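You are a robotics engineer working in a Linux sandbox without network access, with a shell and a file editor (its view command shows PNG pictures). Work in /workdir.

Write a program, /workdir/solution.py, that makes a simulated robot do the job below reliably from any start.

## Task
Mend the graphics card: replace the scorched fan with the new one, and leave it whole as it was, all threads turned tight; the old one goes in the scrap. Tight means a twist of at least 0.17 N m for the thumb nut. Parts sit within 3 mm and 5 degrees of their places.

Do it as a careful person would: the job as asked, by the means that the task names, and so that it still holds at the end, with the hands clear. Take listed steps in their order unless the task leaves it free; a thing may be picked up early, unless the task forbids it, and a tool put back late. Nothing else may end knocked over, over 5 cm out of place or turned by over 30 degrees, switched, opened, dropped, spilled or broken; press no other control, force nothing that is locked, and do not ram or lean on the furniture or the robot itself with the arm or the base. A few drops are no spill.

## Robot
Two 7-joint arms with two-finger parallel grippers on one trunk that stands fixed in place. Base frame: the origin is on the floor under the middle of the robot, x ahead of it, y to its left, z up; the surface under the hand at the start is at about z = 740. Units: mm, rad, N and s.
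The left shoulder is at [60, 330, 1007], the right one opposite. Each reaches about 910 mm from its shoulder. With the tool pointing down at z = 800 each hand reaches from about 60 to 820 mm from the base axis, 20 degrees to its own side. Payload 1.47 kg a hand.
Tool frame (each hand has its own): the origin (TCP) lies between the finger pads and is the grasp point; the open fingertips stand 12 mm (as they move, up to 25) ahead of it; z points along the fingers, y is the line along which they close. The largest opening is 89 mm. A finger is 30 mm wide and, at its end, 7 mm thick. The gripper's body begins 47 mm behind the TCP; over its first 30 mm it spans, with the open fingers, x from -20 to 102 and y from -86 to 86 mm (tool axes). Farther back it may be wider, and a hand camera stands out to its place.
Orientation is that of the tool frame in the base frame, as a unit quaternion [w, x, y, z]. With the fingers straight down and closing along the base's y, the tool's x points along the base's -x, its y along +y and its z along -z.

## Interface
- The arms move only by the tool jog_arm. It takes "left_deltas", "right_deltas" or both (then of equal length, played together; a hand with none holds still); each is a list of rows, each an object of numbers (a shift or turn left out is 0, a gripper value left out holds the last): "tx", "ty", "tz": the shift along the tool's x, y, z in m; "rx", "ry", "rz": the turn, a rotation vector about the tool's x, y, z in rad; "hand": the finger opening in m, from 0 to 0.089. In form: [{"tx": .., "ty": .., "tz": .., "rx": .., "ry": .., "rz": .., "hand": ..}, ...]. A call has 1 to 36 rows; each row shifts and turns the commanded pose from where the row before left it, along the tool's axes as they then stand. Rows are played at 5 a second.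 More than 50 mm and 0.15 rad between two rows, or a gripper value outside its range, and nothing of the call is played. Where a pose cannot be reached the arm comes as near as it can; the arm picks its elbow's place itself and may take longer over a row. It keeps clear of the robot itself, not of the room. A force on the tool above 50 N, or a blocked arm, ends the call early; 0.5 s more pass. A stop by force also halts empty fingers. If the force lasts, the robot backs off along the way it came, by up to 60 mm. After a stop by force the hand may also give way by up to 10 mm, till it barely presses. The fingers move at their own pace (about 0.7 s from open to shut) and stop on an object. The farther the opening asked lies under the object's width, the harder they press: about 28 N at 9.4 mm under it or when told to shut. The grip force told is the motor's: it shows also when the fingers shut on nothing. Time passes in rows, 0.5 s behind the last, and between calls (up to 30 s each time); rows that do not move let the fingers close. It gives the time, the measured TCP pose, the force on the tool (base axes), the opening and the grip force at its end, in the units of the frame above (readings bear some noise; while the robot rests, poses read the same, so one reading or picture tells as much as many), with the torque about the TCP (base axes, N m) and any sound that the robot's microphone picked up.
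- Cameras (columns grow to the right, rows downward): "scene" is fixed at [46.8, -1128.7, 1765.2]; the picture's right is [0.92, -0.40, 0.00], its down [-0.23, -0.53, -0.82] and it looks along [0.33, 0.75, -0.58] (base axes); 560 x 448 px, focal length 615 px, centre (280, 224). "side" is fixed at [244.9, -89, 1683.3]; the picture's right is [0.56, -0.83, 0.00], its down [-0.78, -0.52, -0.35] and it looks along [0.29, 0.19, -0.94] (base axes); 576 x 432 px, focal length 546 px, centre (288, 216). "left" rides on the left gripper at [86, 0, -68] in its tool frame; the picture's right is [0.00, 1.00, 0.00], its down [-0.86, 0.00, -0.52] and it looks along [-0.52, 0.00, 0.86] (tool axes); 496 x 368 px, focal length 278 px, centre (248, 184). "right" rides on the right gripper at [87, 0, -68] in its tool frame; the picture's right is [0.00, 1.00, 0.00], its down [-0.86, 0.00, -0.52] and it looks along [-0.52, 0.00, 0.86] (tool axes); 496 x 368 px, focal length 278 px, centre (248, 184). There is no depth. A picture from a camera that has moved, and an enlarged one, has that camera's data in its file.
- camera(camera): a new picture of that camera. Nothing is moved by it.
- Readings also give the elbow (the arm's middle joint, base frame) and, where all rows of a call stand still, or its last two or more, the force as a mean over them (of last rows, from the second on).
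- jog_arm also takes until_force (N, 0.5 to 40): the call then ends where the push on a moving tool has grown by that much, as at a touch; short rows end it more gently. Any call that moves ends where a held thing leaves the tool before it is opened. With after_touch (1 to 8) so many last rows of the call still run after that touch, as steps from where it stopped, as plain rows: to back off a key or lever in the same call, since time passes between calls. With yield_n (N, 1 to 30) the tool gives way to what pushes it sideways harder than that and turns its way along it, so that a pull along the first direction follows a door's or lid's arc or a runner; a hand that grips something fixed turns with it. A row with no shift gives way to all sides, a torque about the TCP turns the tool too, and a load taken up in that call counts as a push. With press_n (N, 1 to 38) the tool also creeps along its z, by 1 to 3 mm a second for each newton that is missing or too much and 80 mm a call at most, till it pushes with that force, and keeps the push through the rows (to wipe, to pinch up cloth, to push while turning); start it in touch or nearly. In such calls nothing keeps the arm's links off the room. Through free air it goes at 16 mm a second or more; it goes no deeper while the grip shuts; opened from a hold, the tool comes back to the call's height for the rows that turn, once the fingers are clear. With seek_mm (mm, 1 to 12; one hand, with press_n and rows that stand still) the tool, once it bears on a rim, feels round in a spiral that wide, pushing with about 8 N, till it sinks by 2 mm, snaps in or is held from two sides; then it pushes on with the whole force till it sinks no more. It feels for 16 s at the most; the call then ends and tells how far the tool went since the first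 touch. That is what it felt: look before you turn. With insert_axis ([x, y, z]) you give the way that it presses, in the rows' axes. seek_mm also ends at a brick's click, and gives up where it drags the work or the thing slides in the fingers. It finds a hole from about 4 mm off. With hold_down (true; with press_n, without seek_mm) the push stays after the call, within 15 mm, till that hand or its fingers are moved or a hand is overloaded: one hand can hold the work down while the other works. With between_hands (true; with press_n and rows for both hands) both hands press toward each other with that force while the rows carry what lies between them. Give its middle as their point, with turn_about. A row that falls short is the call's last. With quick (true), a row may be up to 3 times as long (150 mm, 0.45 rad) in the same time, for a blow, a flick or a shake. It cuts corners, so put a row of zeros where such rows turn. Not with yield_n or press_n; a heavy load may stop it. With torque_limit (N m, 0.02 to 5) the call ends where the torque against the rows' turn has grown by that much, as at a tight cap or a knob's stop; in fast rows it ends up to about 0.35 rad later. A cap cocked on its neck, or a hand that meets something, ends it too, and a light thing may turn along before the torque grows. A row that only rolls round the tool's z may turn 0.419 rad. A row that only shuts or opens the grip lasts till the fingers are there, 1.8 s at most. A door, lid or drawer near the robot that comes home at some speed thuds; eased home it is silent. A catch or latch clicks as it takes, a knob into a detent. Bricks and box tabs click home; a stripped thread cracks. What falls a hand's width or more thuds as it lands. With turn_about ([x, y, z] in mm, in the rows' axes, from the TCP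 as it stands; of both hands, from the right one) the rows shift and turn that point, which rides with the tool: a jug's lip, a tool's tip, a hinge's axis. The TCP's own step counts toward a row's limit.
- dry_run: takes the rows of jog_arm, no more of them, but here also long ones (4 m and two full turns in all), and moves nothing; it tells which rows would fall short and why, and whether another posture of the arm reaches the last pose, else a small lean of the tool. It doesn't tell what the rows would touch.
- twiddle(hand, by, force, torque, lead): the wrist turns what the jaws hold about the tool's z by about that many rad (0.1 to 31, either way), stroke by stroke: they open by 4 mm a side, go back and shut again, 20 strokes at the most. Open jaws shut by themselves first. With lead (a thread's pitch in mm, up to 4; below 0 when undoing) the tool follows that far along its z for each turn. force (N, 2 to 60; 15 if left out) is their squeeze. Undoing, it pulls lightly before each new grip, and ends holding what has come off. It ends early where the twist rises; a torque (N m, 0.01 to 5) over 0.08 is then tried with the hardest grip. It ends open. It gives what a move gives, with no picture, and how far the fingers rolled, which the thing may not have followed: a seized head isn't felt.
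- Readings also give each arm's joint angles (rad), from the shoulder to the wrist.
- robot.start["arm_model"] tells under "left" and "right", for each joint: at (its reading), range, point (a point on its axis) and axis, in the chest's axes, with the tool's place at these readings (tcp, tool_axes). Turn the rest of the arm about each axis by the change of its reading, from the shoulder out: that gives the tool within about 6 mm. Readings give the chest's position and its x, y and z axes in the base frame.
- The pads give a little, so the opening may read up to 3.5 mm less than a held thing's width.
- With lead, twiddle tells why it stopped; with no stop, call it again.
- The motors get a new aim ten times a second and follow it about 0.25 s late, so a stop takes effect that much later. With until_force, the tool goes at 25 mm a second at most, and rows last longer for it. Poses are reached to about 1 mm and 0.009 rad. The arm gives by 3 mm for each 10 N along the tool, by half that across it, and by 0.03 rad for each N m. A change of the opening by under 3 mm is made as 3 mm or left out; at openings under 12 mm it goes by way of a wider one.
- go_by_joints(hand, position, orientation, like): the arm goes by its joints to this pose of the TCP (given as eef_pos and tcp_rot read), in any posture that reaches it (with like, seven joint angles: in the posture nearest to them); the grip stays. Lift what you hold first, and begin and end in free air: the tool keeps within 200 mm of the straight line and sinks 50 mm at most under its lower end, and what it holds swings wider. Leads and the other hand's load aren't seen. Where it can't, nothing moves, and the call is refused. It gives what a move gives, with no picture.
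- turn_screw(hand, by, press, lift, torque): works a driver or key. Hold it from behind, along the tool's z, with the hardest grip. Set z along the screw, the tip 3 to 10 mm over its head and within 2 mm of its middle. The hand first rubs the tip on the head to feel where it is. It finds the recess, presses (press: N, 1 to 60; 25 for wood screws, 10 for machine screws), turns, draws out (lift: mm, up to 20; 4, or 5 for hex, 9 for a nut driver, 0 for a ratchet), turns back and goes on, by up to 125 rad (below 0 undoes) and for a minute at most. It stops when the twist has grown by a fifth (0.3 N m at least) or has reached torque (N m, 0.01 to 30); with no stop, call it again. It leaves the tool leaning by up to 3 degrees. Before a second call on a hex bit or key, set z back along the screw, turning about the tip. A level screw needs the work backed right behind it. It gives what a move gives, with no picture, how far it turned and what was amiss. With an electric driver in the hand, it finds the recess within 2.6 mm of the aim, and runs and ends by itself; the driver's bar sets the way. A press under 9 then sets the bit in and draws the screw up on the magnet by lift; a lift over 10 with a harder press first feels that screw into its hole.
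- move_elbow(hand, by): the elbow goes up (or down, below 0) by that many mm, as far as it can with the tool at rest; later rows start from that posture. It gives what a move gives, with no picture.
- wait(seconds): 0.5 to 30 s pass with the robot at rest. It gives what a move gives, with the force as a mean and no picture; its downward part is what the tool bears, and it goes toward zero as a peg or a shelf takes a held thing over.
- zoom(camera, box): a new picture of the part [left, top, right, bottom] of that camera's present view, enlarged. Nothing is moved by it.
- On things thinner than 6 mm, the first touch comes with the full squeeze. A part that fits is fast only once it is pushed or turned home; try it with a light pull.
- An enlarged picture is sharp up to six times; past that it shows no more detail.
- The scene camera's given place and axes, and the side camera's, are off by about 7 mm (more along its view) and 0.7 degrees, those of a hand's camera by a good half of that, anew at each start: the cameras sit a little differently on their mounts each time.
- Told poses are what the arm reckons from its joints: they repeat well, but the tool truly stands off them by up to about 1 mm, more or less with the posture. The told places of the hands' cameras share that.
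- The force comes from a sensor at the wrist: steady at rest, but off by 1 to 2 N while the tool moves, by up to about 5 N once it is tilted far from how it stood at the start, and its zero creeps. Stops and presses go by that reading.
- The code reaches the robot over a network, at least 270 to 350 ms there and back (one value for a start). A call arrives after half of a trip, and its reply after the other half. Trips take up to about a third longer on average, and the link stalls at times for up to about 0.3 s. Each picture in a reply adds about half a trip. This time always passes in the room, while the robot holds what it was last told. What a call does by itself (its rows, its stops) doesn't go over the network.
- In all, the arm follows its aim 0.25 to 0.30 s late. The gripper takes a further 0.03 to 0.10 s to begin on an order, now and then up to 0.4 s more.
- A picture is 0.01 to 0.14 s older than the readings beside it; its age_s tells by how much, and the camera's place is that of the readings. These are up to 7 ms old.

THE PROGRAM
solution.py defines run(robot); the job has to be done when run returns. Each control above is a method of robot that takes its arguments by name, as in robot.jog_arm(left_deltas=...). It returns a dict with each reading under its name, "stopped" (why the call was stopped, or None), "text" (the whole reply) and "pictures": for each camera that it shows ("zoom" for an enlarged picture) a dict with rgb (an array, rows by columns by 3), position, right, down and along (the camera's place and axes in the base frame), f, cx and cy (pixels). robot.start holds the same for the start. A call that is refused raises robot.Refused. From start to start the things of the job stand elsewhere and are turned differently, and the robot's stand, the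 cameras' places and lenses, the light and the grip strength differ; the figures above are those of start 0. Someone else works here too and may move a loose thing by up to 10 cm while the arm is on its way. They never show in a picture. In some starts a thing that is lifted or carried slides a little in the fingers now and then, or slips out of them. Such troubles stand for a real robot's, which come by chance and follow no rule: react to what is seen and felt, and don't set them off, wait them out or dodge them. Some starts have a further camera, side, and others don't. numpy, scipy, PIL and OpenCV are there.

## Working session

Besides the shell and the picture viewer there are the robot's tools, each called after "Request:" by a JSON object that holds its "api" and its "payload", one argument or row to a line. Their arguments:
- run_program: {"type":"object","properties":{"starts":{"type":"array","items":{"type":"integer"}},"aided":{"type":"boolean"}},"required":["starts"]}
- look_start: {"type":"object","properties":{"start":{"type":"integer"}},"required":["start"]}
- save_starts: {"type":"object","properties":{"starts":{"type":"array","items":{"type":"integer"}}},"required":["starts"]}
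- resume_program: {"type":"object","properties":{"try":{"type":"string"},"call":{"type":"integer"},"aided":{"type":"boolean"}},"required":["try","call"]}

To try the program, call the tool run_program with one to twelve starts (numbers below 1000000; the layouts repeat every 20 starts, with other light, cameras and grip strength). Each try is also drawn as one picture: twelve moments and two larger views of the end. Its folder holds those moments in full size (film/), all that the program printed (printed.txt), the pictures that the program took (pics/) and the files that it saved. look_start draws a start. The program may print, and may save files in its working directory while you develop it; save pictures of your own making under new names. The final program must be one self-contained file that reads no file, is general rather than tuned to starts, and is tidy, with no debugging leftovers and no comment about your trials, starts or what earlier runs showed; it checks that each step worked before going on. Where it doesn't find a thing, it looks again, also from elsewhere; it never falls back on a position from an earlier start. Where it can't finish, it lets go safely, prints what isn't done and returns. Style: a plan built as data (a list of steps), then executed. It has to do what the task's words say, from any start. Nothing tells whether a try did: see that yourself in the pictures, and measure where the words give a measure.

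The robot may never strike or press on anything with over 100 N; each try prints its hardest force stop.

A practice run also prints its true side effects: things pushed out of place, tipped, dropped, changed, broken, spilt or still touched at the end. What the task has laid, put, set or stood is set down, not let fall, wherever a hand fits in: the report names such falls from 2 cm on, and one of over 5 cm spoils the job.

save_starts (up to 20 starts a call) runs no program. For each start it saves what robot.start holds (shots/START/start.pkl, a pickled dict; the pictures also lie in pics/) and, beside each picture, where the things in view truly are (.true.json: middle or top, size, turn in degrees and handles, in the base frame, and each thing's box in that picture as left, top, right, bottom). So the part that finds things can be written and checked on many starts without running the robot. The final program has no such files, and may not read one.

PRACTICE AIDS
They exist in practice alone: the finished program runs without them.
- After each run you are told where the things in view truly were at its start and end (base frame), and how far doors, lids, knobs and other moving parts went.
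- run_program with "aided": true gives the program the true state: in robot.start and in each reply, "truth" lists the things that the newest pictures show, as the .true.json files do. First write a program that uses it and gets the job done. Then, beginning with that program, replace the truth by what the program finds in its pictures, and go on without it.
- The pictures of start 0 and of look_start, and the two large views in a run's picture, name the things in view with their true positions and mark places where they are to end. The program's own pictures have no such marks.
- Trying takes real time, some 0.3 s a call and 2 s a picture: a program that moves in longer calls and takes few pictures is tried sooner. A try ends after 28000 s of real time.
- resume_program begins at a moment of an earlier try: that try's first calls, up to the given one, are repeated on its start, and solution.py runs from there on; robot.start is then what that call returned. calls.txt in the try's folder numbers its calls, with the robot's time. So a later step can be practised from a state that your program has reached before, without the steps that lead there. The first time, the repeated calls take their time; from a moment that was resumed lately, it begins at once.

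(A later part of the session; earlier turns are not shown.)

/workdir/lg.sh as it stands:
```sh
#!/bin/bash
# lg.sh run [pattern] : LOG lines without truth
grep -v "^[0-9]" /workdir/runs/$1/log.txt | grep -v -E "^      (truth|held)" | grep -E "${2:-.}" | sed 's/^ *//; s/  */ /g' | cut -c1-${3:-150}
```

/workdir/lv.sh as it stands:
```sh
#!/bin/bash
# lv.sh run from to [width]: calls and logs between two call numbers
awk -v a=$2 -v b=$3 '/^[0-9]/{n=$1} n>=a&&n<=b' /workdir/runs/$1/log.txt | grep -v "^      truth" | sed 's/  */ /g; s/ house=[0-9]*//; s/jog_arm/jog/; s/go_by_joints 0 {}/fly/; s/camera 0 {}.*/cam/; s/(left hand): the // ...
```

```bash
cd /workdir && grep -A3 "twists" runs/039_start74/log.txt | grep -v "^[0-9]* [0-9.]* jog" | cut -c1-200; ./lv.sh 039_start74 284 296 200; ./lg.sh 039_start74 "pull" | cut -c1-100; ./lv.sh 039_start72 27 37 120
```

```text
   [327 858s] twists [ 0.07  0.06  0.03 -0.01 -0.04  0.12  0.14  0.21  0.18  0.13  0.31  0.26
  0.27] [0.3, -0.3, 3.8] 22.2
   [328 860s] ran down 1
--
   [352 889s] twists [ 0.25  0.23  0.18  0.21  0.16  0.14  0.11  0.06  0.03  0.   -0.05  0.11
  0.27  0.32  0.34] [0.9, -1.1, 3.6] 22.2
284 786.0 jog 5 {} p=[600.2, 94.7, 816.2] h=27.2 w=29.6 f=[0.3, 0.2, -0.1] 
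285 788.5 jog 5 {'torque_limit': 0.1} p=[601.3, 98.1, 816.6] h=-20.1 w=22.2 f=[0.4, 3.7, 6.3] 
286 791.0 jog 5 {} p=[600.2, 94.2, 816.1] h=27.1 w=29.6 f=[0.2, -0.3, -0.1] 
287 793.1 jog 5 {'torque_limit': 0.1} p=[601.3, 98.7, 816.7] h=-20.0 w=22.2 f=[-3.5, 4.2, 7.8] 
288 795.6 jog 5 {} p=[599.9, 94.2, 816.5] h=27.1 w=29.6 f=[0.3, -0.2, -0.2] 
289 798.2 jog 5 {'torque_limit': 0.1} p=[601.4, 98.5, 816.8] h=-20.0 w=22.2 f=[-1.7, 5.0, 7.3] 
290 800.9 jog 5 {} p=[599.7, 94.3, 816.4] h=27.1 w=29.6 f=[0.2, -0.9, -0.4] 
291 803.0 jog 5 {'torque_limit': 0.1} p=[601.8, 98.7, 816.7] h=-20.0 w=22.2 f=[-2.3, 4.7, 7.0] 
292 804.9 jog 2 {} p=[601.8, 98.8, 816.7] h=-20.0 w=29.6 f=[-0.1, -0.2, 0.0] 
293 807.0 jog 6 {} p=[597.5, 89.7, 812.7] h=26.8 w=29.6 f=[0.1, -0.3, -0.4] 
 [293 807s] SETBACK the arm did not get there: None
294 808.2 jog 1 {} p=[598.3, 90.1, 813.3] h=26.8 w=29.6 f=[0.2, -0.4, -0.2] 
295 809.7 jog 2 {} p=[598.3, 90.1, 813.3] h=26.8 w=35.5 f=[0.2, -0.3, -0.1] 
296 811.1 jog 3 {} p=[597.9, 89.8, 837.2] h=26.8 w=35.5 f=[0.2, -0.1, -0.1] 
[49 94s] pull 2.47 22.2 [-0.33 0.15 -1.6 ] grip 27.6
[65 220s] pull 3.07 22.2 [-0.43 0.95 -1.1 ] grip 28.0
[70 234s] pull 1.78 22.2 [-0.43 0.85 -0.5 ] grip 27.8
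[75 247s] pull 0.68 22.2 [-0.13 0.95 -0.5 ] grip 27.7
[92 285s] pull 4.19 22.2 [ 0.3 0.26 -1.8 ] grip 28.1
[108 410s] pull 0.15 21.8 [-0.2 0.16 -0.1 ] grip 28.2
[211 614s] pull 2.49 22.2 [ 0.29 0.72 -2. ] grip 28.5
27 51.2 fly p=[489.6, -10.1, 1060.0] h=0.1 w=0.0 f=[-1.1, 0.2, 0.1] 
28 51.2 cam
 [28 51s] spot card [572. 144.] -92 1.0
 [28 51s] spot tray [396. 12.] -6 0.91
 [28 51s] STEP find the new fan
29 55.3 fly p=[519.7, 260.8, 1059.9] h=-0.0 w=0.0 f=[-0.7, 0.2, 0.4] 
30 55.3 cam
31 57.8 fly p=[620.0, 140.0, 1059.7] h=-0.1 w=0.0 f=[-0.9, 0.3, 0.2] 
32 57.8 cam
33 60.0 fly p=[490.1, -10.1, 1059.9] h=0.1 w=0.0 f=[-0.8, 0.2, 0.1] 
34 60.0 cam
 [34 60s] SETBACK go_by_joints was refused: it found no way there; nothing moved
35 62.1 jog 1 {} p=[489.9, -10.2, 1059.8] h=0.1 w=0.0 f=[-0.6, 0.3, 0.1] 
36 63.6 jog 2 {} p=[489.9, -10.2, 1059.8] h=0.1 w=6.1 f=[-0.8, 0.4, 0.0] 
37 65.1 jog 2 {} p=[489.9, -10.1, 1059.8] h=0.1 w=0.0 f=[-0.8, 0.3, -0.1] 
```

```bash
cd /workdir/dev && wc -l p*.py dbg.py gym.py build.py && cat p1_head.py p2_shapes.py
```

```text
   74 p1_head.py
  125 p2_shapes.py
  140 p3_view.py
  118 p4_map.py
  147 p5_arm.py
  722 p6_job.py
   50 p7_plan.py
   73 dbg.py
   36 gym.py
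   35 build.py
 1520 total
"""Mends the graphics card: the scorched fan goes in the scrap, the new one takes its place.

The left arm does the work and sees with its hand camera. Lengths are in mm, angles in rad,
and poses are 4 x 4 matrices in the base frame. A part's origin is the middle of its underside.
"""
import math
from collections import namedtuple

import cv2
import numpy as np
from scipy.optimize import differential_evolution, least_squares
from scipy.spatial.transform import Rotation


class Setback(Exception):
    """A step did not work; another attempt may."""


# ---------------------------------------------------------------- poses

def moved(x=0.0, y=0.0, z=0.0, turn=(0.0, 0.0, 0.0)):
    pose = np.eye(4)
    pose[:3, :3] = Rotation.from_rotvec(turn).as_matrix()
    pose[:3, 3] = x, y, z
    return pose


def level(x, y, z, yaw=0.0):
    return moved(x, y, z, (0.0, 0.0, yaw))


def shifted(pose, shift):
    return moved(*shift) @ pose


def raised(pose, by):
    return shifted(pose, (0.0, 0.0, by))


def apply(pose, points):
    return np.asarray(points, float) @ pose[:3, :3].T + pose[:3, 3]


def between(a, b):
    """The shift and the rotation vector from pose a to pose b, in a's axes."""
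    step = np.linalg.inv(a) @ b
    return step[:3, 3], Rotation.from_matrix(step[:3, :3]).as_rotvec()


def apart(a, b):
    return float(np.linalg.norm(a[:2, 3] - b[:2, 3]))


def yaw_of(pose):
    return math.atan2(pose[1, 0], pose[0, 0])


def tilt_of(pose):
    return math.acos(min(1.0, abs(pose[2, 2])))


def upright(pose):
    return level(*pose[:3, 3], yaw_of(pose))


def wrapped(angle, period=math.tau):
    return (angle + period / 2) % period - period / 2


def pointing(x, y, z, heading=0.0, pitch=0.0):
    """A tool pose with the fingers down and the camera toward heading; pitch tips the fingers that way."""
    return level(x, y, z, heading) @ moved(turn=(math.pi, 0.0, 0.0)) @ moved(turn=(0.0, pitch, 0.0))


# ---------------------------------------------------------------- what the parts look like

# Weights on a picture whose colours are scaled so that bare wood is neutral.
RED = np.array([0.9, -1.3, 0.4])
PALE = np.array([0.0, 0.2, 0.6])
GREY = np.array([-0.8, 0.0, 0.9])
DARK = np.array([-0.8, -0.2, 0.0])
BLACK = np.array([-1.5, -1.5, -1.0])
YELLOW = np.array([0.4, 0.4, -1.0])
STEEL = np.array([-0.5, 1.3, 0.0])
BROWN = np.array([2.0, -2.5, 0.0])

# An edge point is seen where its face is turned AWAY from the camera, TOWARD it, or ALWAYS.
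AWAY, TOWARD, ALWAYS = 1, -1, 0
Edges = namedtuple('Edges', 'points normals colours sides')


def edges(points, normals, colour, side):
    """Edge points with outward normals; the colour is stronger inside than outside."""
    return Edges(points, normals, np.tile(colour, (len(points), 1)), np.full(len(points), side))


def joined(*shapes):
    return Edges(*(np.concatenate(column) for column in zip(*shapes)))


def placed(shape, pose):
    return shape._replace(points=apply(pose, shape.points), normals=shape.normals @ pose[:3, :3].T)


def circle(radius, z, colour, side, count=60, hole=False):
    angles = np.arange(count) * math.tau / count
    out = np.c_[np.cos(angles), np.sin(angles), np.zeros(count)]
    return edges(radius * out + (0.0, 0.0, z), -out if hole else out, colour, side)


def opposite_lines(length, offset, z, colour, side, yaw=0.0):
    along = np.arange(-length / 2, length / 2 + 1, 5.0)
    points = np.c_[along, np.full(len(along), offset), np.full(len(along), z)]
    line = edges(points, np.tile([0.0, 1.0, 0.0], (len(along), 1)), colour, side)
    return joined(placed(line, level(0, 0, 0, yaw)), placed(line, level(0, 0, 0, yaw + math.pi)))


def upright_sides(radius, low, high, colour):
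    """The outline of an upright rod, as it is seen from along x."""
    line = edges(np.array([(0.0, radius, z) for z in np.linspace(low, high, 20)]),
                 np.tile([0.0, 1.0, 0.0], (20, 1)), colour, ALWAYS)
    return joined(line, placed(line, level(0, 0, 0, math.pi)))


def disc(radius, middle=0.0):
    return lambda u, v: np.hypot(u - middle, v) < radius


def oblong(length, width):
    return lambda u, v: (abs(u) < length / 2) & (abs(v) < width / 2)


def without(region, *others):
    return lambda u, v: region(u, v) & ~np.any([other(u, v) for other in others], axis=0)


FAN_AT, STUD_AT = 47.0, 42.0        # from the card's middle, along it and across it
FAN_SEAT, SHROUD_SEAT, NUT_SEAT, THREAD_TOP = 28.0, 26.0, 46.0, 50.6
CARD_TOP, TRAY_FLOOR = 62.0, 4.0

SHROUD_EDGES = joined(opposite_lines(195, 51.8, 19.45, RED, AWAY),
                      opposite_lines(95, 102.8, 19.45, RED, AWAY, math.pi / 2),
                      *(placed(circle(36.85, 19.45, RED, AWAY, hole=True), moved(x)) for x in (-FAN_AT, FAN_AT)))
NUT_EDGES = circle(12.05, 16, DARK, AWAY)
CLOSE_NUT_EDGES = joined(circle(12.15, 16, DARK, AWAY), circle(2.9, 16, BLACK, ALWAYS, 40),
                         circle(12.2, 5.5, DARK, TOWARD, 120))
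HUB_EDGES = circle(16.4, 20, PALE, ALWAYS)
INNER_RIM_EDGES = circle(39.9, 9, PALE, ALWAYS, 120, hole=True)
FAN_EDGES = joined(INNER_RIM_EDGES, circle(42.4, 9, GREY, ALWAYS, 90))
BARE_FAN_EDGES = joined(INNER_RIM_EDGES, HUB_EDGES)
OLD_FAN_EDGES = circle(42.4, 9, BROWN, AWAY, 90)
STUB_EDGES = circle(11.4, 35.15 - FAN_SEAT, RED, AWAY, 120)
STUD_EDGES = joined(upright_sides(2.6, 5, 11, STEEL), circle(2.6, 12, STEEL, AWAY, 90))

# Seen from above, each region (surface, 1 or -1, outline) does or does not show that surface.
Look = namedtuple('Look', 'height symmetry regions')
SHROUD_LOOK = Look(20, math.pi, [
    ('red', 1, without(oblong(200, 98), disc(40, -FAN_AT), disc(40, FAN_AT), oblong(28, 110))),
    ('red', -1, disc(30, -FAN_AT)), ('red', -1, disc(30, FAN_AT)),
    ('red', -1, without(oblong(246, 144), oblong(222, 120)))])
BARE_CARD_LOOK = Look(26, math.pi, [
    ('wood', -1, oblong(194, 92)), ('grey', 1, oblong(194, 92)),
    ('wood', 1, without(oblong(250, 150), oblong(216, 116)))])
TRAY_LOOK = Look(16, math.pi / 2, [
    ('yellow', 1, without(oblong(122, 122), disc(52))), ('yellow', -1, without(oblong(150, 150), oblong(130, 130)))])
NEW_FAN_LOOK = Look(10, 0, [('grey', 1, disc(41)), ('grey', -1, without(disc(54), disc(45)))])
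OLD_FAN_LOOK = Look(10, 0, [('brown', 1, disc(41)), ('brown', -1, without(disc(54), disc(45)))])
SCRAPPED_FAN_LOOK = Look(10, 0, [('brown', 1, disc(40)), ('yellow', -1, disc(40)), ('yellow', 1, without(disc(52), disc(44)))])
NUT_LOOK = Look(14, 0, [('black', 1, disc(11)), ('black', -1, without(disc(24), disc(17)))])


# How a part goes on the card: it is looked at from `up` and `back` of its place, where `pin` shows. It comes
# to `rest` so far above its seat, or stands `depth` higher on the pin's top; tries lie `spacing` apart.
Fitting = namedtuple('Fitting', 'up back pin rest depth spacing pace')


class Kind(namedtuple('Kind', 'look edges close_edges size tips opening width fitting')):
    """size: the table it takes up; tips: how far above its underside it is held; width: what the grip then reads."""

    @property
    def round(self):
        return self.size[0] == self.size[1]

    def footprint(self, margin=0.0):
        length, width = np.array(self.size) + 2 * margin
        return disc(length / 2) if self.round else oblong(length, width)

    def freedom(self, freedom):
        return freedom * (1, 1, 1, 1, 1, not self.round)


NUT = Kind(NUT_LOOK, NUT_EDGES, CLOSE_NUT_EDGES, (50, 50), 4.0, 32, (20, 25.5),
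           Fitting(28, 38, STUD_EDGES, THREAD_TOP - NUT_SEAT, 8.3, 0.8, 0.6))
SHROUD = Kind(SHROUD_LOOK, SHROUD_EDGES, SHROUD_EDGES, (208, 106), 22.5, 32, (9.5, 15),
              Fitting(50, 50, None, 0.0, 16.5, 1.4, 1.0))
NEW_FAN = Kind(NEW_FAN_LOOK, FAN_EDGES, joined(FAN_EDGES, HUB_EDGES), (88, 88), 11.7, 44, (29.5, 35.5),
               Fitting(42, 48, STUB_EDGES, 0.0, 9.0, 0.9, 0.8))
OLD_FAN = Kind(OLD_FAN_LOOK, OLD_FAN_EDGES, joined(OLD_FAN_EDGES, HUB_EDGES), (88, 88), 11.7, 44, (29.5, 35.5), None)
```

```bash
cd /workdir/dev && cat p5_arm.py p7_plan.py
```

```text
# ---------------------------------------------------------------- the arm

TIP = 24.5      # the fingertips, ahead of the TCP
ROW_KEYS = ('tx', 'ty', 'tz', 'rx', 'ry', 'rz')


def pose_in(reply, hand):
    w, x, y, z = reply[hand + '_tcp_rot']
    return moved(*reply[hand + '_eef_pos'], turn=Rotation.from_quat([x, y, z, w]).as_rotvec())


def blend(a, b, share):
    shift, turn = between(a, b)
    return a @ moved(*(share * shift), turn=share * turn)


def step_of(row):
    values = np.array([row.get(key, 0.0) for key in ROW_KEYS])
    return moved(*(1000 * values[:3]), turn=values[3:])


def rows_between(a, b, pace):
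    """Rows for a straight move at pace mm a row. The robot keeps four decimals, so each makes up for the last."""
    shift, turn = between(a, b)
    count = max(1, math.ceil(np.linalg.norm(shift) / pace), math.ceil(np.linalg.norm(turn) / 0.14))
    rows, reached = [], a
    for done in range(count):
        shift, turn = between(reached, blend(a, b, (done + 1) / count))
        rows.append(dict(zip(ROW_KEYS, np.r_[shift / 1000, turn].round(4).tolist())))
        reached = reached @ step_of(rows[-1])
    return rows


def grip_row(opening):
    return {'hand': opening / 1000}


class Arm:
    """The left arm. `aim` is the pose it was told, from which rows count; `at` is the pose it reads."""
    ELBOW_LEAN = 0.45       # the elbow is kept leaning in, away from the wall
    POSTURES = {1: (1.4, 0.45, -1.0, 2.2, 0.4, 0.8, 0.0), -1: (-1.0, -0.5, 1.0, 2.2, 0.4, 0.8, 0.0)}

    def __init__(self, robot):
        self.robot = robot
        self.model = {key: np.array(value) for key, value in robot.start['arm_model']['left'].items()}
        self.chest = np.array(robot.start['chest position'], float)
        points = self.model['point']
        self.shoulder = points[0] + self.chest
        tool_axis = self.model['tool_axes'][2]
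        self.hand_length = float((self.model['tcp'] - points[5]) @ tool_axis)
        self.reach = (np.linalg.norm(points[3] - points[1]) + np.linalg.norm(points[5] - points[3])
                      + np.linalg.norm(np.cross(points[6] - points[5], tool_axis)))
        self.note(robot.start)
        self.aim = self.at

    def note(self, reply):
        self.reply = reply
        self.at = pose_in(reply, 'left')
        self.width = reply['left_grip_width']
        self.joints = np.array(reply['left_joint angles'])

    def call(self, control, **arguments):
        try:
            reply = getattr(self.robot, control)(**arguments)
        except self.robot.Refused as refusal:
            raise Setback(f'{control} was refused: {refusal}') from refusal
        if 'left_eef_pos' in reply:
            self.note(reply)
        return reply

    def spare_reach(self, tool):
        return float(self.reach - np.linalg.norm(apply(tool, (0, 0, -self.hand_length)) - self.shoulder))

    def forward(self, joints):
        """The tool's pose and the elbow's axis at these joint angles."""
        chain, axes = moved(*self.chest), []
        for point, axis, change in zip(self.model['point'], self.model['axis'], joints - self.model['at']):
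            axes.append(chain[:3, :3] @ axis)
            joint = moved(turn=axis * change)
            joint[:3, 3] = point - joint[:3, :3] @ point
            chain = chain @ joint
        tool = moved(*self.model['tcp'])
        tool[:3, :3] = self.model['tool_axes'].T
        return chain @ tool, axes[3]

    def solve(self, goal, branch):
        seed = np.array(self.POSTURES[branch])
        low, high = self.model['range'].T + [[0.05], [-0.05]]
        low[1], high[1] = (0.1, high[1]) if branch > 0 else (low[1], -0.1)

        def misses(joints):
            tool, elbow_axis = self.forward(joints)
            shift, turn = between(goal, tool)
            return np.r_[shift, 200 * turn, 20 * (elbow_axis[2] - self.ELBOW_LEAN), 0.1 * (joints - seed)]

        return least_squares(misses, seed, bounds=(low, high), max_nfev=60).x

    def fly(self, goal, floor=None, branch=1):
        """Goes by the joints, in shorter hops where the TCP would sink under floor."""
        joints = self.solve(goal, branch)
        if floor is not None and apart(self.aim, goal) > 40 and any(
                self.forward(self.joints + share * (joints - self.joints))[0][2, 3] < floor for share in (0.3, 0.5, 0.7)):
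            self.fly(blend(self.aim, goal, 0.5), floor)
            self.fly(goal, floor)
            return
        x, y, z, w = Rotation.from_matrix(goal[:3, :3]).as_quat().tolist()
        reply = self.call('go_by_joints', hand='left', position=goal[:3, 3].tolist(),
                          orientation=[w, x, y, z], like=joints.tolist())
        self.aim = self.at if reply['stopped'] else goal
        if reply['stopped']:
            raise Setback(f"the arm was stopped: {reply['stopped']}")

    def play(self, rows, **options):
        """Plays rows; tells whether they were stopped."""
        for first in range(0, len(rows), 36):
            batch = rows[first:first + 36]
            stopped = self.call('jog_arm', left_deltas=batch, **options)['stopped']
            for row in batch:
                self.aim = self.aim @ step_of(row)
            if stopped or np.linalg.norm(self.aim[:3, 3] - self.at[:3, 3]) > 6:
                self.aim = self.at
                return True
        return False

    def glide(self, goal, pace=25.0):
        if self.play(rows_between(self.aim, goal, pace)):
            raise Setback(f"the arm did not get there: {self.reply['stopped']}")

    def feel(self, goal, pace, force=2.5):
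        """Moves toward goal till it touches something; tells whether it did."""
        start = self.aim
        touched = self.play(rows_between(start, goal, pace), until_force=force)
        if touched:
            way = goal[:3, 3] - start[:3, 3]
            self.aim = blend(start, goal, float((self.at[:3, 3] - start[:3, 3]) @ way / (way @ way)))
        return touched

    def set_opening(self, opening):
        self.play([grip_row(opening), {}])

    def twist(self):
        return self.reply['left_ft_torque'][2]

    def lift_force(self):
        return self.reply.get('left_mean force', self.reply['left_wrist_force'])[2]


# ---------------------------------------------------------------- the plan

Step = namedtuple('Step', 'what action arguments', defaults=((),))
PLAN = [
    Step('move the idle arm out of the way', Job.get_ready),
    Step('look over the table', Job.map_room),
    Step('bring the card within reach', Job.draw_card_nearer),
    Step('find where the hand camera sits', Job.calibrate),
    Step('map the table', Job.map_room),
    Step('find the new fan', Job.find_lost_parts),
    Step('take off the near thumb nut', Job.take_off_nut, ('near nut',)),
    Step('take off the far thumb nut', Job.take_off_nut, ('far nut',)),
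    Step('take off the shroud', Job.take_off_shroud),
    Step('put the scorched fan in the scrap', Job.scrap_old_fan),
    Step('fit the new fan', Job.fit_part, ('new fan',)),
    Step('put the shroud back', Job.fit_part, ('shroud',)),
    Step('screw the near thumb nut tight', Job.refit_nut, ('near nut',)),
    Step('screw the far thumb nut tight', Job.refit_nut, ('far nut',)),
    Step('see that the scorched fan still lies in the scrap', Job.scrap_old_fan),
    Step('take the hand away', Job.withdraw),
]
ATTEMPTS = 6


def carry_out(job, step):
    """Tries a step till it works; tells whether it did."""
    for attempt in range(ATTEMPTS):
        try:
            if attempt:
                job.recover()
            step.action(job, *step.arguments)
            return True
        except Setback as setback:
            LOG('SETBACK', setback)
            print(f'While trying to {step.what}: {setback}.')
    return False


def run(robot):
    job = Job(robot)
    for index, step in enumerate(PLAN):
        LOG('STEP', step.what)
        if not carry_out(job, step):
            try:
                job.give_up()
            except Setback as setback:
                print(f'While letting go: {setback}.')
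            print('Not done: ' + '; '.join(left.what for left in PLAN[index:]) + '.')
            return
    print('Done: the new fan is in, both nuts are tight and the scorched fan is in the scrap.')
```

```bash
cd /workdir/dev && sed -n 1,380p p6_job.py
```

```text
# ---------------------------------------------------------------- the job

TABLE = 740.0
HOME, INWARD = (520, 260), (480, -60)
OVERVIEWS = [HOME, (620, 140), (490, -10)]
FURTHER_OVERVIEWS = [(600, -130), (400, 100), (410, 330), (640, 330)]
CLOSE_LOOKS = [(-100, 55), (-25, 0), (-100, -55)]
CALIBRATION_VIEWS = [(-0.3, 230, -10), (-1.6, 150, 20), (-0.3, 112, 35), (1.0, 150, 20)]    # heading, height, back
PITCHES = np.arange(0.0, 0.46, 0.05)
PROBES = [(0, 0), (1, 0), (-1, 0), (0, 1), (0, -1), (1, 1), (-1, -1), (1, -1), (-1, 1), (2, 0), (-2, 0), (0, 2), (0, -2)]
STROKE = 0.415      # the fingers may turn a nut this far each way before they meet the shroud's grip
TIGHT = 0.24        # N m
PUSH = 4.0          # a push this deep presses the card on the table, so that it does not turn along
TIGHTEN, UNDO = 1, -1


class Part:
    """A part of the card. `place` is 'card', 'table', 'hand', 'tray' or 'lost'."""

    def __init__(self, name, kind, seat, place):
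        self.name, self.kind, self.seat, self.place = name, kind, seat, place
        self.at = None


class Job:
    def __init__(self, robot):
        self.arm = Arm(robot)
        self.table, self.mount = TABLE, np.zeros(6)
        self.wood = self.room = self.free = self.card = self.tray = self.held = self.hold = None
        self.parts = {part.name: part for part in (
            Part('near nut', NUT, moved(0, -STUD_AT, NUT_SEAT), 'card'),
            Part('far nut', NUT, moved(0, STUD_AT, NUT_SEAT), 'card'),
            Part('shroud', SHROUD, moved(0, 0, SHROUD_SEAT), 'card'),
            Part('old fan', OLD_FAN, None, 'card'),
            Part('new fan', NEW_FAN, None, 'lost'))}

    def on_card(self, name):
        return self.parts[name].place == 'card'

    def seat_of(self, part):
        return self.card @ part.seat

    # ------------------------------------------------------------ moving about

    def rise(self):
        """Goes straight up till the fingertips, and what they hold, are higher than the card."""
        below = TIP + 5
        if self.held:
            underside = apply(self.arm.aim @ self.hold, self.held.kind.edges.points * (1, 1, 0))
            below = max(TIP, self.arm.aim[2, 3] - underside[:, 2].min())
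        height = self.table + CARD_TOP + 5 + below
        if self.arm.aim[2, 3] < height - 1:
            self.arm.glide(raised(self.arm.aim, height - self.arm.aim[2, 3]), 10)
        return height

    def travel(self, goal):
        """Goes up, across and down; a nut, which would roll if it fell, is carried slowly."""
        height = self.rise()
        above = raised(goal, max(0.0, height - goal[2, 3]))
        if self.held and self.held.kind is NUT:
            self.arm.glide(above, 14)
        else:
            self.arm.fly(above, floor=height - 3)
        if goal[2, 3] < height - 1:
            self.arm.glide(goal, 10)

    def unease(self, tool):
        """Zero where the hand has room and reach to spare, more where it has not."""
        return max(0.0, 20 - self.room.clearance(tool)) + 2 * max(0.0, 20 - self.arm.spare_reach(tool))

    def eased(self, tool):
        """The first pose on the way to the table's middle at which the hand has room and reach."""
        way = np.array([*(np.mean(OVERVIEWS, axis=0) - tool[:2, 3]), 0.0])
        return min((shifted(tool, share * way) for share in np.arange(0, 1, 0.04)), key=self.unease)

    @staticmethod
    def grasp(kind, at, heading, pitch=0.0):
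        """The tool's pose for holding a part."""
        behind = min(8.0, 30 * pitch)
        z = kind.tips + (15 - behind) * math.sin(pitch)
        return at @ pointing(0, 0, z, heading - yaw_of(at), pitch) @ moved(behind, 0, -TIP)

    @staticmethod
    def across(at):
        """The heading at which the fingers close along the card or the shroud."""
        return wrapped(yaw_of(at) + math.pi / 2)

    def best_heading(self, kind, at, pitch=0.0):
        """The easiest way to turn the hand for a part, and what it costs."""
        away = math.atan2(at[1, 3] - self.arm.shoulder[1], at[0, 3] - self.arm.shoulder[0]) + 0.1
        headings = away + np.arange(-2.0, 1.9, 0.2) if kind.round else [self.across(at)]
        return min((self.unease(self.grasp(kind, at, heading, pitch)) + 4 * abs(heading - away), heading)
                   for heading in headings)[::-1]

    def best_pitch(self, kind, *places):
        """The least lean of the hand with which it gets to a part in all these places."""
        return min(PITCHES, key=lambda pitch: 40 * pitch + sum(self.best_heading(kind, at, pitch)[1] for at in places))

    # ------------------------------------------------------------ looking

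    def view(self):
        picture = self.arm.call('camera', camera='left')['pictures']['left']
        if self.wood is None:
            self.wood = wood_colour(np.asarray(picture['rgb'], np.float32))
        return View(picture, self.arm.at, self.arm.width, self.wood, self.mount)

    def close_view(self, whole, point, size):
        """An enlarged picture of size mm round a point."""
        middle = whole.project(point) + 0.5
        half = whole.f * size / 2 / np.linalg.norm(point - whole.camera()[:3, 3])
        box = [int(round(v)) for v in (*(middle - half), *(middle + half))]
        picture = self.arm.call('zoom', camera='left', box=box)['pictures']['zoom']
        return View(picture, self.arm.at, self.arm.width, self.wood, self.mount)

    def view_from(self, tool, up, back):
        """Looks from above a working pose and a little back from it, so that the camera sees it steeply."""
        heading = yaw_of(tool)
        self.travel(shifted(tool, (-back * math.cos(heading), -back * math.sin(heading), up)))
        if self.held:
            self.check_width(self.held)
        return self.view()

    def overview(self, x, y, height=320):
        return pointing(x, y, self.table + height, 0.0, 0.5)

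    def views_from(self, tools):
        self.rise()
        if self.arm.width > 1:
            self.arm.set_opening(0)
        return [self.view_from(tool, 0, 0) for tool in tools]

    def past_held(self, view):
        """The view without what the held part covers."""
        top = self.held.kind.edges.points * (1.03, 1.03, 1)
        view.hide(apply(self.arm.at @ self.hold, np.vstack([top, top * (1, 1, 0)])))
        return view

    def spot_card(self, views):
        look, height = (SHROUD_LOOK, SHROUD_SEAT) if self.on_card('shroud') else (BARE_CARD_LOOK, 0.0)
        yaw = -math.pi / 2 if self.card is None else yaw_of(self.card)
        at, score = match(look, views, self.table + height, 0.0, yaw)
        LOG('spot card', np.round(at[:2, 3]), round(math.degrees(yaw_of(at))), round(score, 2))
        if score < 0.55:
            return False
        self.card = raised(at, -height)
        if self.parts['old fan'].seat is None:
            brown = from_above(views, self.table + FAN_SEAT + 10)['brown'].sum(0)
            scorched = max((-FAN_AT, FAN_AT), key=lambda x: brown[cells_of(disc(34, x), self.card)].mean())
            self.parts['old fan'].seat = self.parts['new fan'].seat = moved(scorched, 0, FAN_SEAT)
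        return True

    def spot_tray(self, views):
        at, score = match(TRAY_LOOK, views, self.table)
        LOG('spot tray', np.round(at[:2, 3]), round(math.degrees(yaw_of(at))), round(score, 2))
        if score > 0.6:
            self.tray = at
        return score > 0.6

    def survey(self):
        """Looks over the table for the card, the tray and bare wood; from more places if one is missing."""
        views = []
        for places in (OVERVIEWS, FURTHER_OVERVIEWS):
            views += self.views_from([self.overview(*place) for place in places])
            if self.spot_card(views) and self.spot_tray(views):
                self.free = bare_wood(views, self.table)
                return
        raise Setback('the card or the tray is nowhere to be seen')

    def look_alikes(self, part):
        """The cells of the table where a likeness of a part is not that part."""
        cells = self.room.off_table.copy()
        for other in self.parts.values():
            if other is not part and other.kind is part.kind and other.place != 'lost':
                cells |= cells_of(disc(16), other.at if other.place == 'table' else self.seat_of(other))
        if part.kind is NUT and self.parts['shroud'].place in ('card', 'table'):
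            cells |= cells_of(oblong(16, 44), self.card if self.on_card('shroud') else self.parts['shroud'].at)
        if part.kind is NEW_FAN:
            cells |= cells_of(disc(14, -part.seat[0, 3]), self.card)
        return cells

    def inspect(self, part, near):
        """Looks closely from three sides how a part lies near a place; gives its pose, if it is there."""
        kind = part.kind
        views = self.views_from([self.eased(self.overview(*(near[:2, 3] + offset), 150)) for offset in CLOSE_LOOKS])
        bias = -2.0 * self.look_alikes(part) - np.linalg.norm(GRID - near[:2, 3], axis=2) / 500
        guesses = [match(kind.look, views, self.table + z, bias, yaw_of(near)) for z in (0, 16, 32, 48)]
        guess = max(guesses, key=lambda found: found[1])[0]
        at, score = match_in_space(kind.look, views, guess, self.table)
        flat = fit(kind.close_edges, views, guesses[0][0], kind.freedom(FLAT), 6)
        askew = best_fit(kind.close_edges, views, [at, upright(at), guess], kind.freedom(LOOSE), 6)
        LOG('inspect', part.name, np.round(guess[:3, 3]), np.round(at[:3, 3], 1), round(math.degrees(tilt_of(at)), 1), round(score, 2), 'flat', round(flat.support, 2), flat.count, 'askew', np.round(askew.pose[:3, 3], 1), round(math.degrees(tilt_of(askew.pose)), 1), round(askew.support, 2), askew.count)
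        found = flat if flat.count > 0.9 * askew.count else askew
        return found.pose if score > 0.45 and found.support > 0.3 else None

    def find(self, part):
        """Looks for a part where it was last, then wherever the table shows something like it."""
        at = None if part.at is None else self.inspect(part, part.at)
        views, ruled_out = [], self.look_alikes(part)
        for places in (OVERVIEWS, FURTHER_OVERVIEWS, [], []):
            if at is None:
                views += self.views_from([self.overview(*place) for place in places])
                yaw = 0.0 if part.at is None else yaw_of(part.at)
                near = match(part.kind.look, views, self.table, -2.0 * ruled_out, yaw)[0]
                ruled_out |= cells_of(disc(30), near)
                at = self.inspect(part, near)
        if at is None:
            raise Setback(f'the {part.name} is nowhere to be seen')
        return at

    def card_edges(self):
        if self.on_card('shroud'):
            return placed(SHROUD_EDGES, moved(z=SHROUD_SEAT))
        there = BARE_FAN_EDGES if self.on_card('new fan') else HUB_EDGES if self.on_card('old fan') else STUB_EDGES
        seat = self.parts['old fan'].seat
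        return joined(placed(there, seat), placed(BARE_FAN_EDGES, level(0, 0, 0, math.pi) @ seat))

    @staticmethod
    def measure(what, shape, view, guesses, freedom, reach):
        found = best_fit(shape, [view], guesses, freedom, reach)
        LOG('measure', what, np.round(found.pose[:3, 3], 2), round(math.degrees(yaw_of(found.pose)), 2), 'd', np.round(found.pose[:3, 3] - guesses[0][:3, 3], 2), round(found.support, 2), found.count)
        if found.support < 0.5 or found.count < 12:
            raise Setback(f'the {what} is not where it was')
        return found.pose

    def measure_card(self, view):
        guesses = [self.card @ moved(x) for x in (0, -7, 7)]
        self.card = self.measure('card', self.card_edges(), view, guesses, FLAT, 6)

    def measure_part(self, part, view, guess, reach):
        return self.measure(part.name, part.kind.edges, view, [guess], part.kind.freedom(FLAT), reach)

    def measure_hold(self, view):
        """Finds how the held part lies in the fingers now."""
        kind, guess = self.held.kind, self.arm.at @ self.hold
        if kind is NUT:
            view = self.close_view(view, apply(guess, (0, 0, 9)), 50)
        found = best_fit(kind.close_edges, [view], [raised(guess, z) for z in (0, -4, -8, 3)], kind.freedom(LEVEL), 4)
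        LOG('in hand', self.held.name, 'level', np.round((np.linalg.inv(self.arm.at) @ found.pose)[:3, 3], 2), np.round(found.pose[:3, 3] - guess[:3, 3], 2), round(found.support, 2), found.count)
        if kind is not NUT:
            tilted = fit(kind.close_edges, [view], found.pose, kind.freedom(LOOSE), 4)
            LOG('in hand', self.held.name, 'loose', np.round((np.linalg.inv(self.arm.at) @ tilted.pose)[:3, 3], 2), np.round(np.degrees(between(guess, tilted.pose)[1]), 1), round(tilted.support, 2), tilted.count)
            found = tilted if tilted.count > 1.08 * found.count else found
        if found.support < 0.5 or tilt_of(found.pose) > 0.2:
            raise Setback(f'the {self.held.name} slid in the fingers')
        self.hold = np.linalg.inv(self.arm.at) @ found.pose

    # ------------------------------------------------------------ handling

    def grips(self, part):
        least, most = part.kind.width
        return least < self.arm.width < most

    def check_width(self, part):
        if not self.grips(part):
            raise Setback(f'the {part.name} is not in the fingers')

    def reach_down(self, tool, what, way=(0.0, 0.0, 1.0)):
        """Brings the open fingers to a pose, from that way."""
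        self.arm.glide(shifted(tool, 24 * np.array(way)), 12)
        if self.arm.feel(tool, 4, 4) and np.linalg.norm(self.arm.at[:3, 3] - tool[:3, 3]) > 2.5:
            raise Setback(f'the fingers met something on the way to the {what}')

    def take(self, part, at, tool):
        """Closes the fingers on a part, and notes how it lies in them."""
        self.reach_down(tool, part.name, at[:3, 2])
        self.arm.set_opening(0)
        self.check_width(part)
        self.held, self.hold, part.place = part, np.linalg.inv(self.arm.at) @ at, 'hand'
        LOG('hold', part.name, np.round(self.hold[:3, 3], 2), self.arm.width)

    def pick_up(self, part, bound_for):
        """Takes a part from the table, with a lean of the hand that also suits the place it is bound for."""
        pitch = self.best_pitch(part.kind, part.at, bound_for)
        heading = self.best_heading(part.kind, part.at, pitch)[0]
        self.rise()
        self.arm.set_opening(part.kind.opening)
        view = self.view_from(self.grasp(part.kind, part.at, heading, pitch), 70, 30)
        part.place = 'lost'
        part.at = self.measure_part(part, view, part.at, 10)
        heading = heading if part.kind.round else self.across(part.at)
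        self.take(part, part.at, self.grasp(part.kind, part.at, heading, pitch))

    def lift_off(self, by, else_left):
        """Draws the held part straight up; if it is caught, it is put back and left."""
        start = self.arm.aim
        caught = self.arm.feel(raised(start, by), 2.5, 6)
        self.check_width(self.held)
        if caught:
            self.arm.feel(start, 2.5)
            raise Setback(f'the {self.let_go(else_left).name} does not come off')

    def tool_for(self, at, heading=None):
        """The tool's pose that brings the held part to a pose; a round part is turned to suit the hand."""
        tool = at @ np.linalg.inv(self.hold)
        if not self.held.kind.round:
            return tool
        if heading is None:
            heading = self.best_heading(self.held.kind, at, tilt_of(tool))[0]
        return at @ level(0, 0, 0, heading - yaw_of(tool)) @ np.linalg.inv(self.hold)

    def let_go(self, place):
        part, self.held = self.held, None
        part.at, part.place = upright(self.arm.at @ self.hold), place
        self.arm.set_opening(part.kind.opening)
        return part

    def set_down(self, tool, place):
        """Carries the held part over a pose, lowers it till it stands, and lets go."""
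        self.travel(raised(tool, self.rise() - tool[2, 3]))
        self.arm.feel(raised(tool, 15), 5, 4)
        self.check_width(self.held)
        touched = self.arm.feel(raised(tool, -12), 1.5)
        if touched and self.arm.at[2, 3] > tool[2, 3] + 4:
            touched = self.arm.feel(raised(tool, -12), 1.2)
        LOG('set down', self.held.name, np.round(tool[:2, 3]), touched, round(self.arm.at[2, 3] - tool[2, 3], 2))
        self.check_width(self.held)
        if not touched or self.arm.at[2, 3] > tool[2, 3] + 12:
            self.free &= ~cells_of(disc(50), tool)
            raise Setback(f'the {self.held.name} did not come to stand')
        self.let_go(place)

    def free_spot(self, kind, near, keep_clear=False):
        """The nearest place on bare table where a part can be laid and taken up again."""
        free = self.free & ~cells_of(oblong(225, 130), self.card) & ~cells_of(oblong(135, 135), self.tray) & ~np.array(keep_clear)
        for part in self.parts.values():
            if part.place == 'table':
                free &= ~cells_of(part.kind.footprint(), part.at)
        best = (np.inf, None)
        for margin in (18, 8):
            for heading in (-0.3,) if kind.round else np.arange(-1.6, 1.65, 0.2):
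                shape = stencil(kind.footprint(margin), heading - math.pi / 2, 75).astype(np.float32)
                fits = cv2.filter2D(free.astype(np.float32), -1, shape, borderType=cv2.BORDER_CONSTANT) > shape.sum() - 0.5
                spots = GRID[::4, ::4][fits[::4, ::4]]
                costs = np.linalg.norm(spots - near[:2, 3], axis=1) + np.maximum(0, self.room.front + 80 - spots[:, 0])
                costs += 10 * (18 - margin) + (0 if kind.round else 30 * abs(heading - self.across(self.card)))
                for index in np.argsort(costs):
                    if costs[index] >= best[0]:
                        break
                    at = level(*spots[index], self.table, heading - math.pi / 2)
                    cost = costs[index] + 10 * self.unease(self.grasp(kind, at, heading))
                    if cost < best[0]:
                        best = cost, at
        if best[1] is None:
            raise Setback('there is no room on the table')
        return best[1]

    def park(self, keep_clear=False):
        """Sets the held part down on bare table."""
        part = self.held
        self.set_down(self.tool_for(self.free_spot(part.kind, self.arm.aim, keep_clear)), 'table')
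        part.at[2, 3] = self.table

    def aim_at_seat(self, part):
        """Looks at the held part and at its place on the card; gives the tool's pose that joins them."""
        fitting = part.kind.fitting
        tool = self.tool_for(self.seat_of(part), self.across(self.card) + STROKE if part.kind is NUT else None)
        view = self.view_from(tool, fitting.up, fitting.back)
        self.measure_hold(view)
        self.measure_card(self.past_held(view))
        seat = self.seat_of(part)
        if fitting.pin:
            seat = level(*seat[:3, 3], yaw_of(tool))
            close = self.close_view(view, apply(seat, (0, 0, 7)), 40)
            seat = self.measure(f'pin for the {part.name}', fitting.pin, close, [seat], part.kind.freedom(FLAT), 3)
        return self.tool_for(raised(seat, fitting.rest), yaw_of(tool))

    def probe(self, part, tool, offsets):
        """Lowers the held part at each of these offsets in turn; tells whether it went over its pin."""
        fitting = part.kind.fitting
        hover = fitting.depth + 3
        self.arm.glide(raised(tool, self.arm.aim[2, 3] - tool[2, 3]), 12)
        for x, y in offsets:
            goal = shifted(tool, fitting.spacing * apply(level(0, 0, 0, yaw_of(tool)), (x, y, 0)))
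            self.arm.glide(raised(goal, hover), 6)
            self.check_width(part)
            touched = self.arm.feel(raised(goal, -3), fitting.pace)
            short = self.arm.at[2, 3] - goal[2, 3]
            LOG('probe', part.name, (x, y), touched, round(short, 2), np.round(self.arm.at[:2, 3] - goal[:2, 3], 2), self.arm.reply['left_wrist_force'])
            self.check_width(part)
            if not touched:
```

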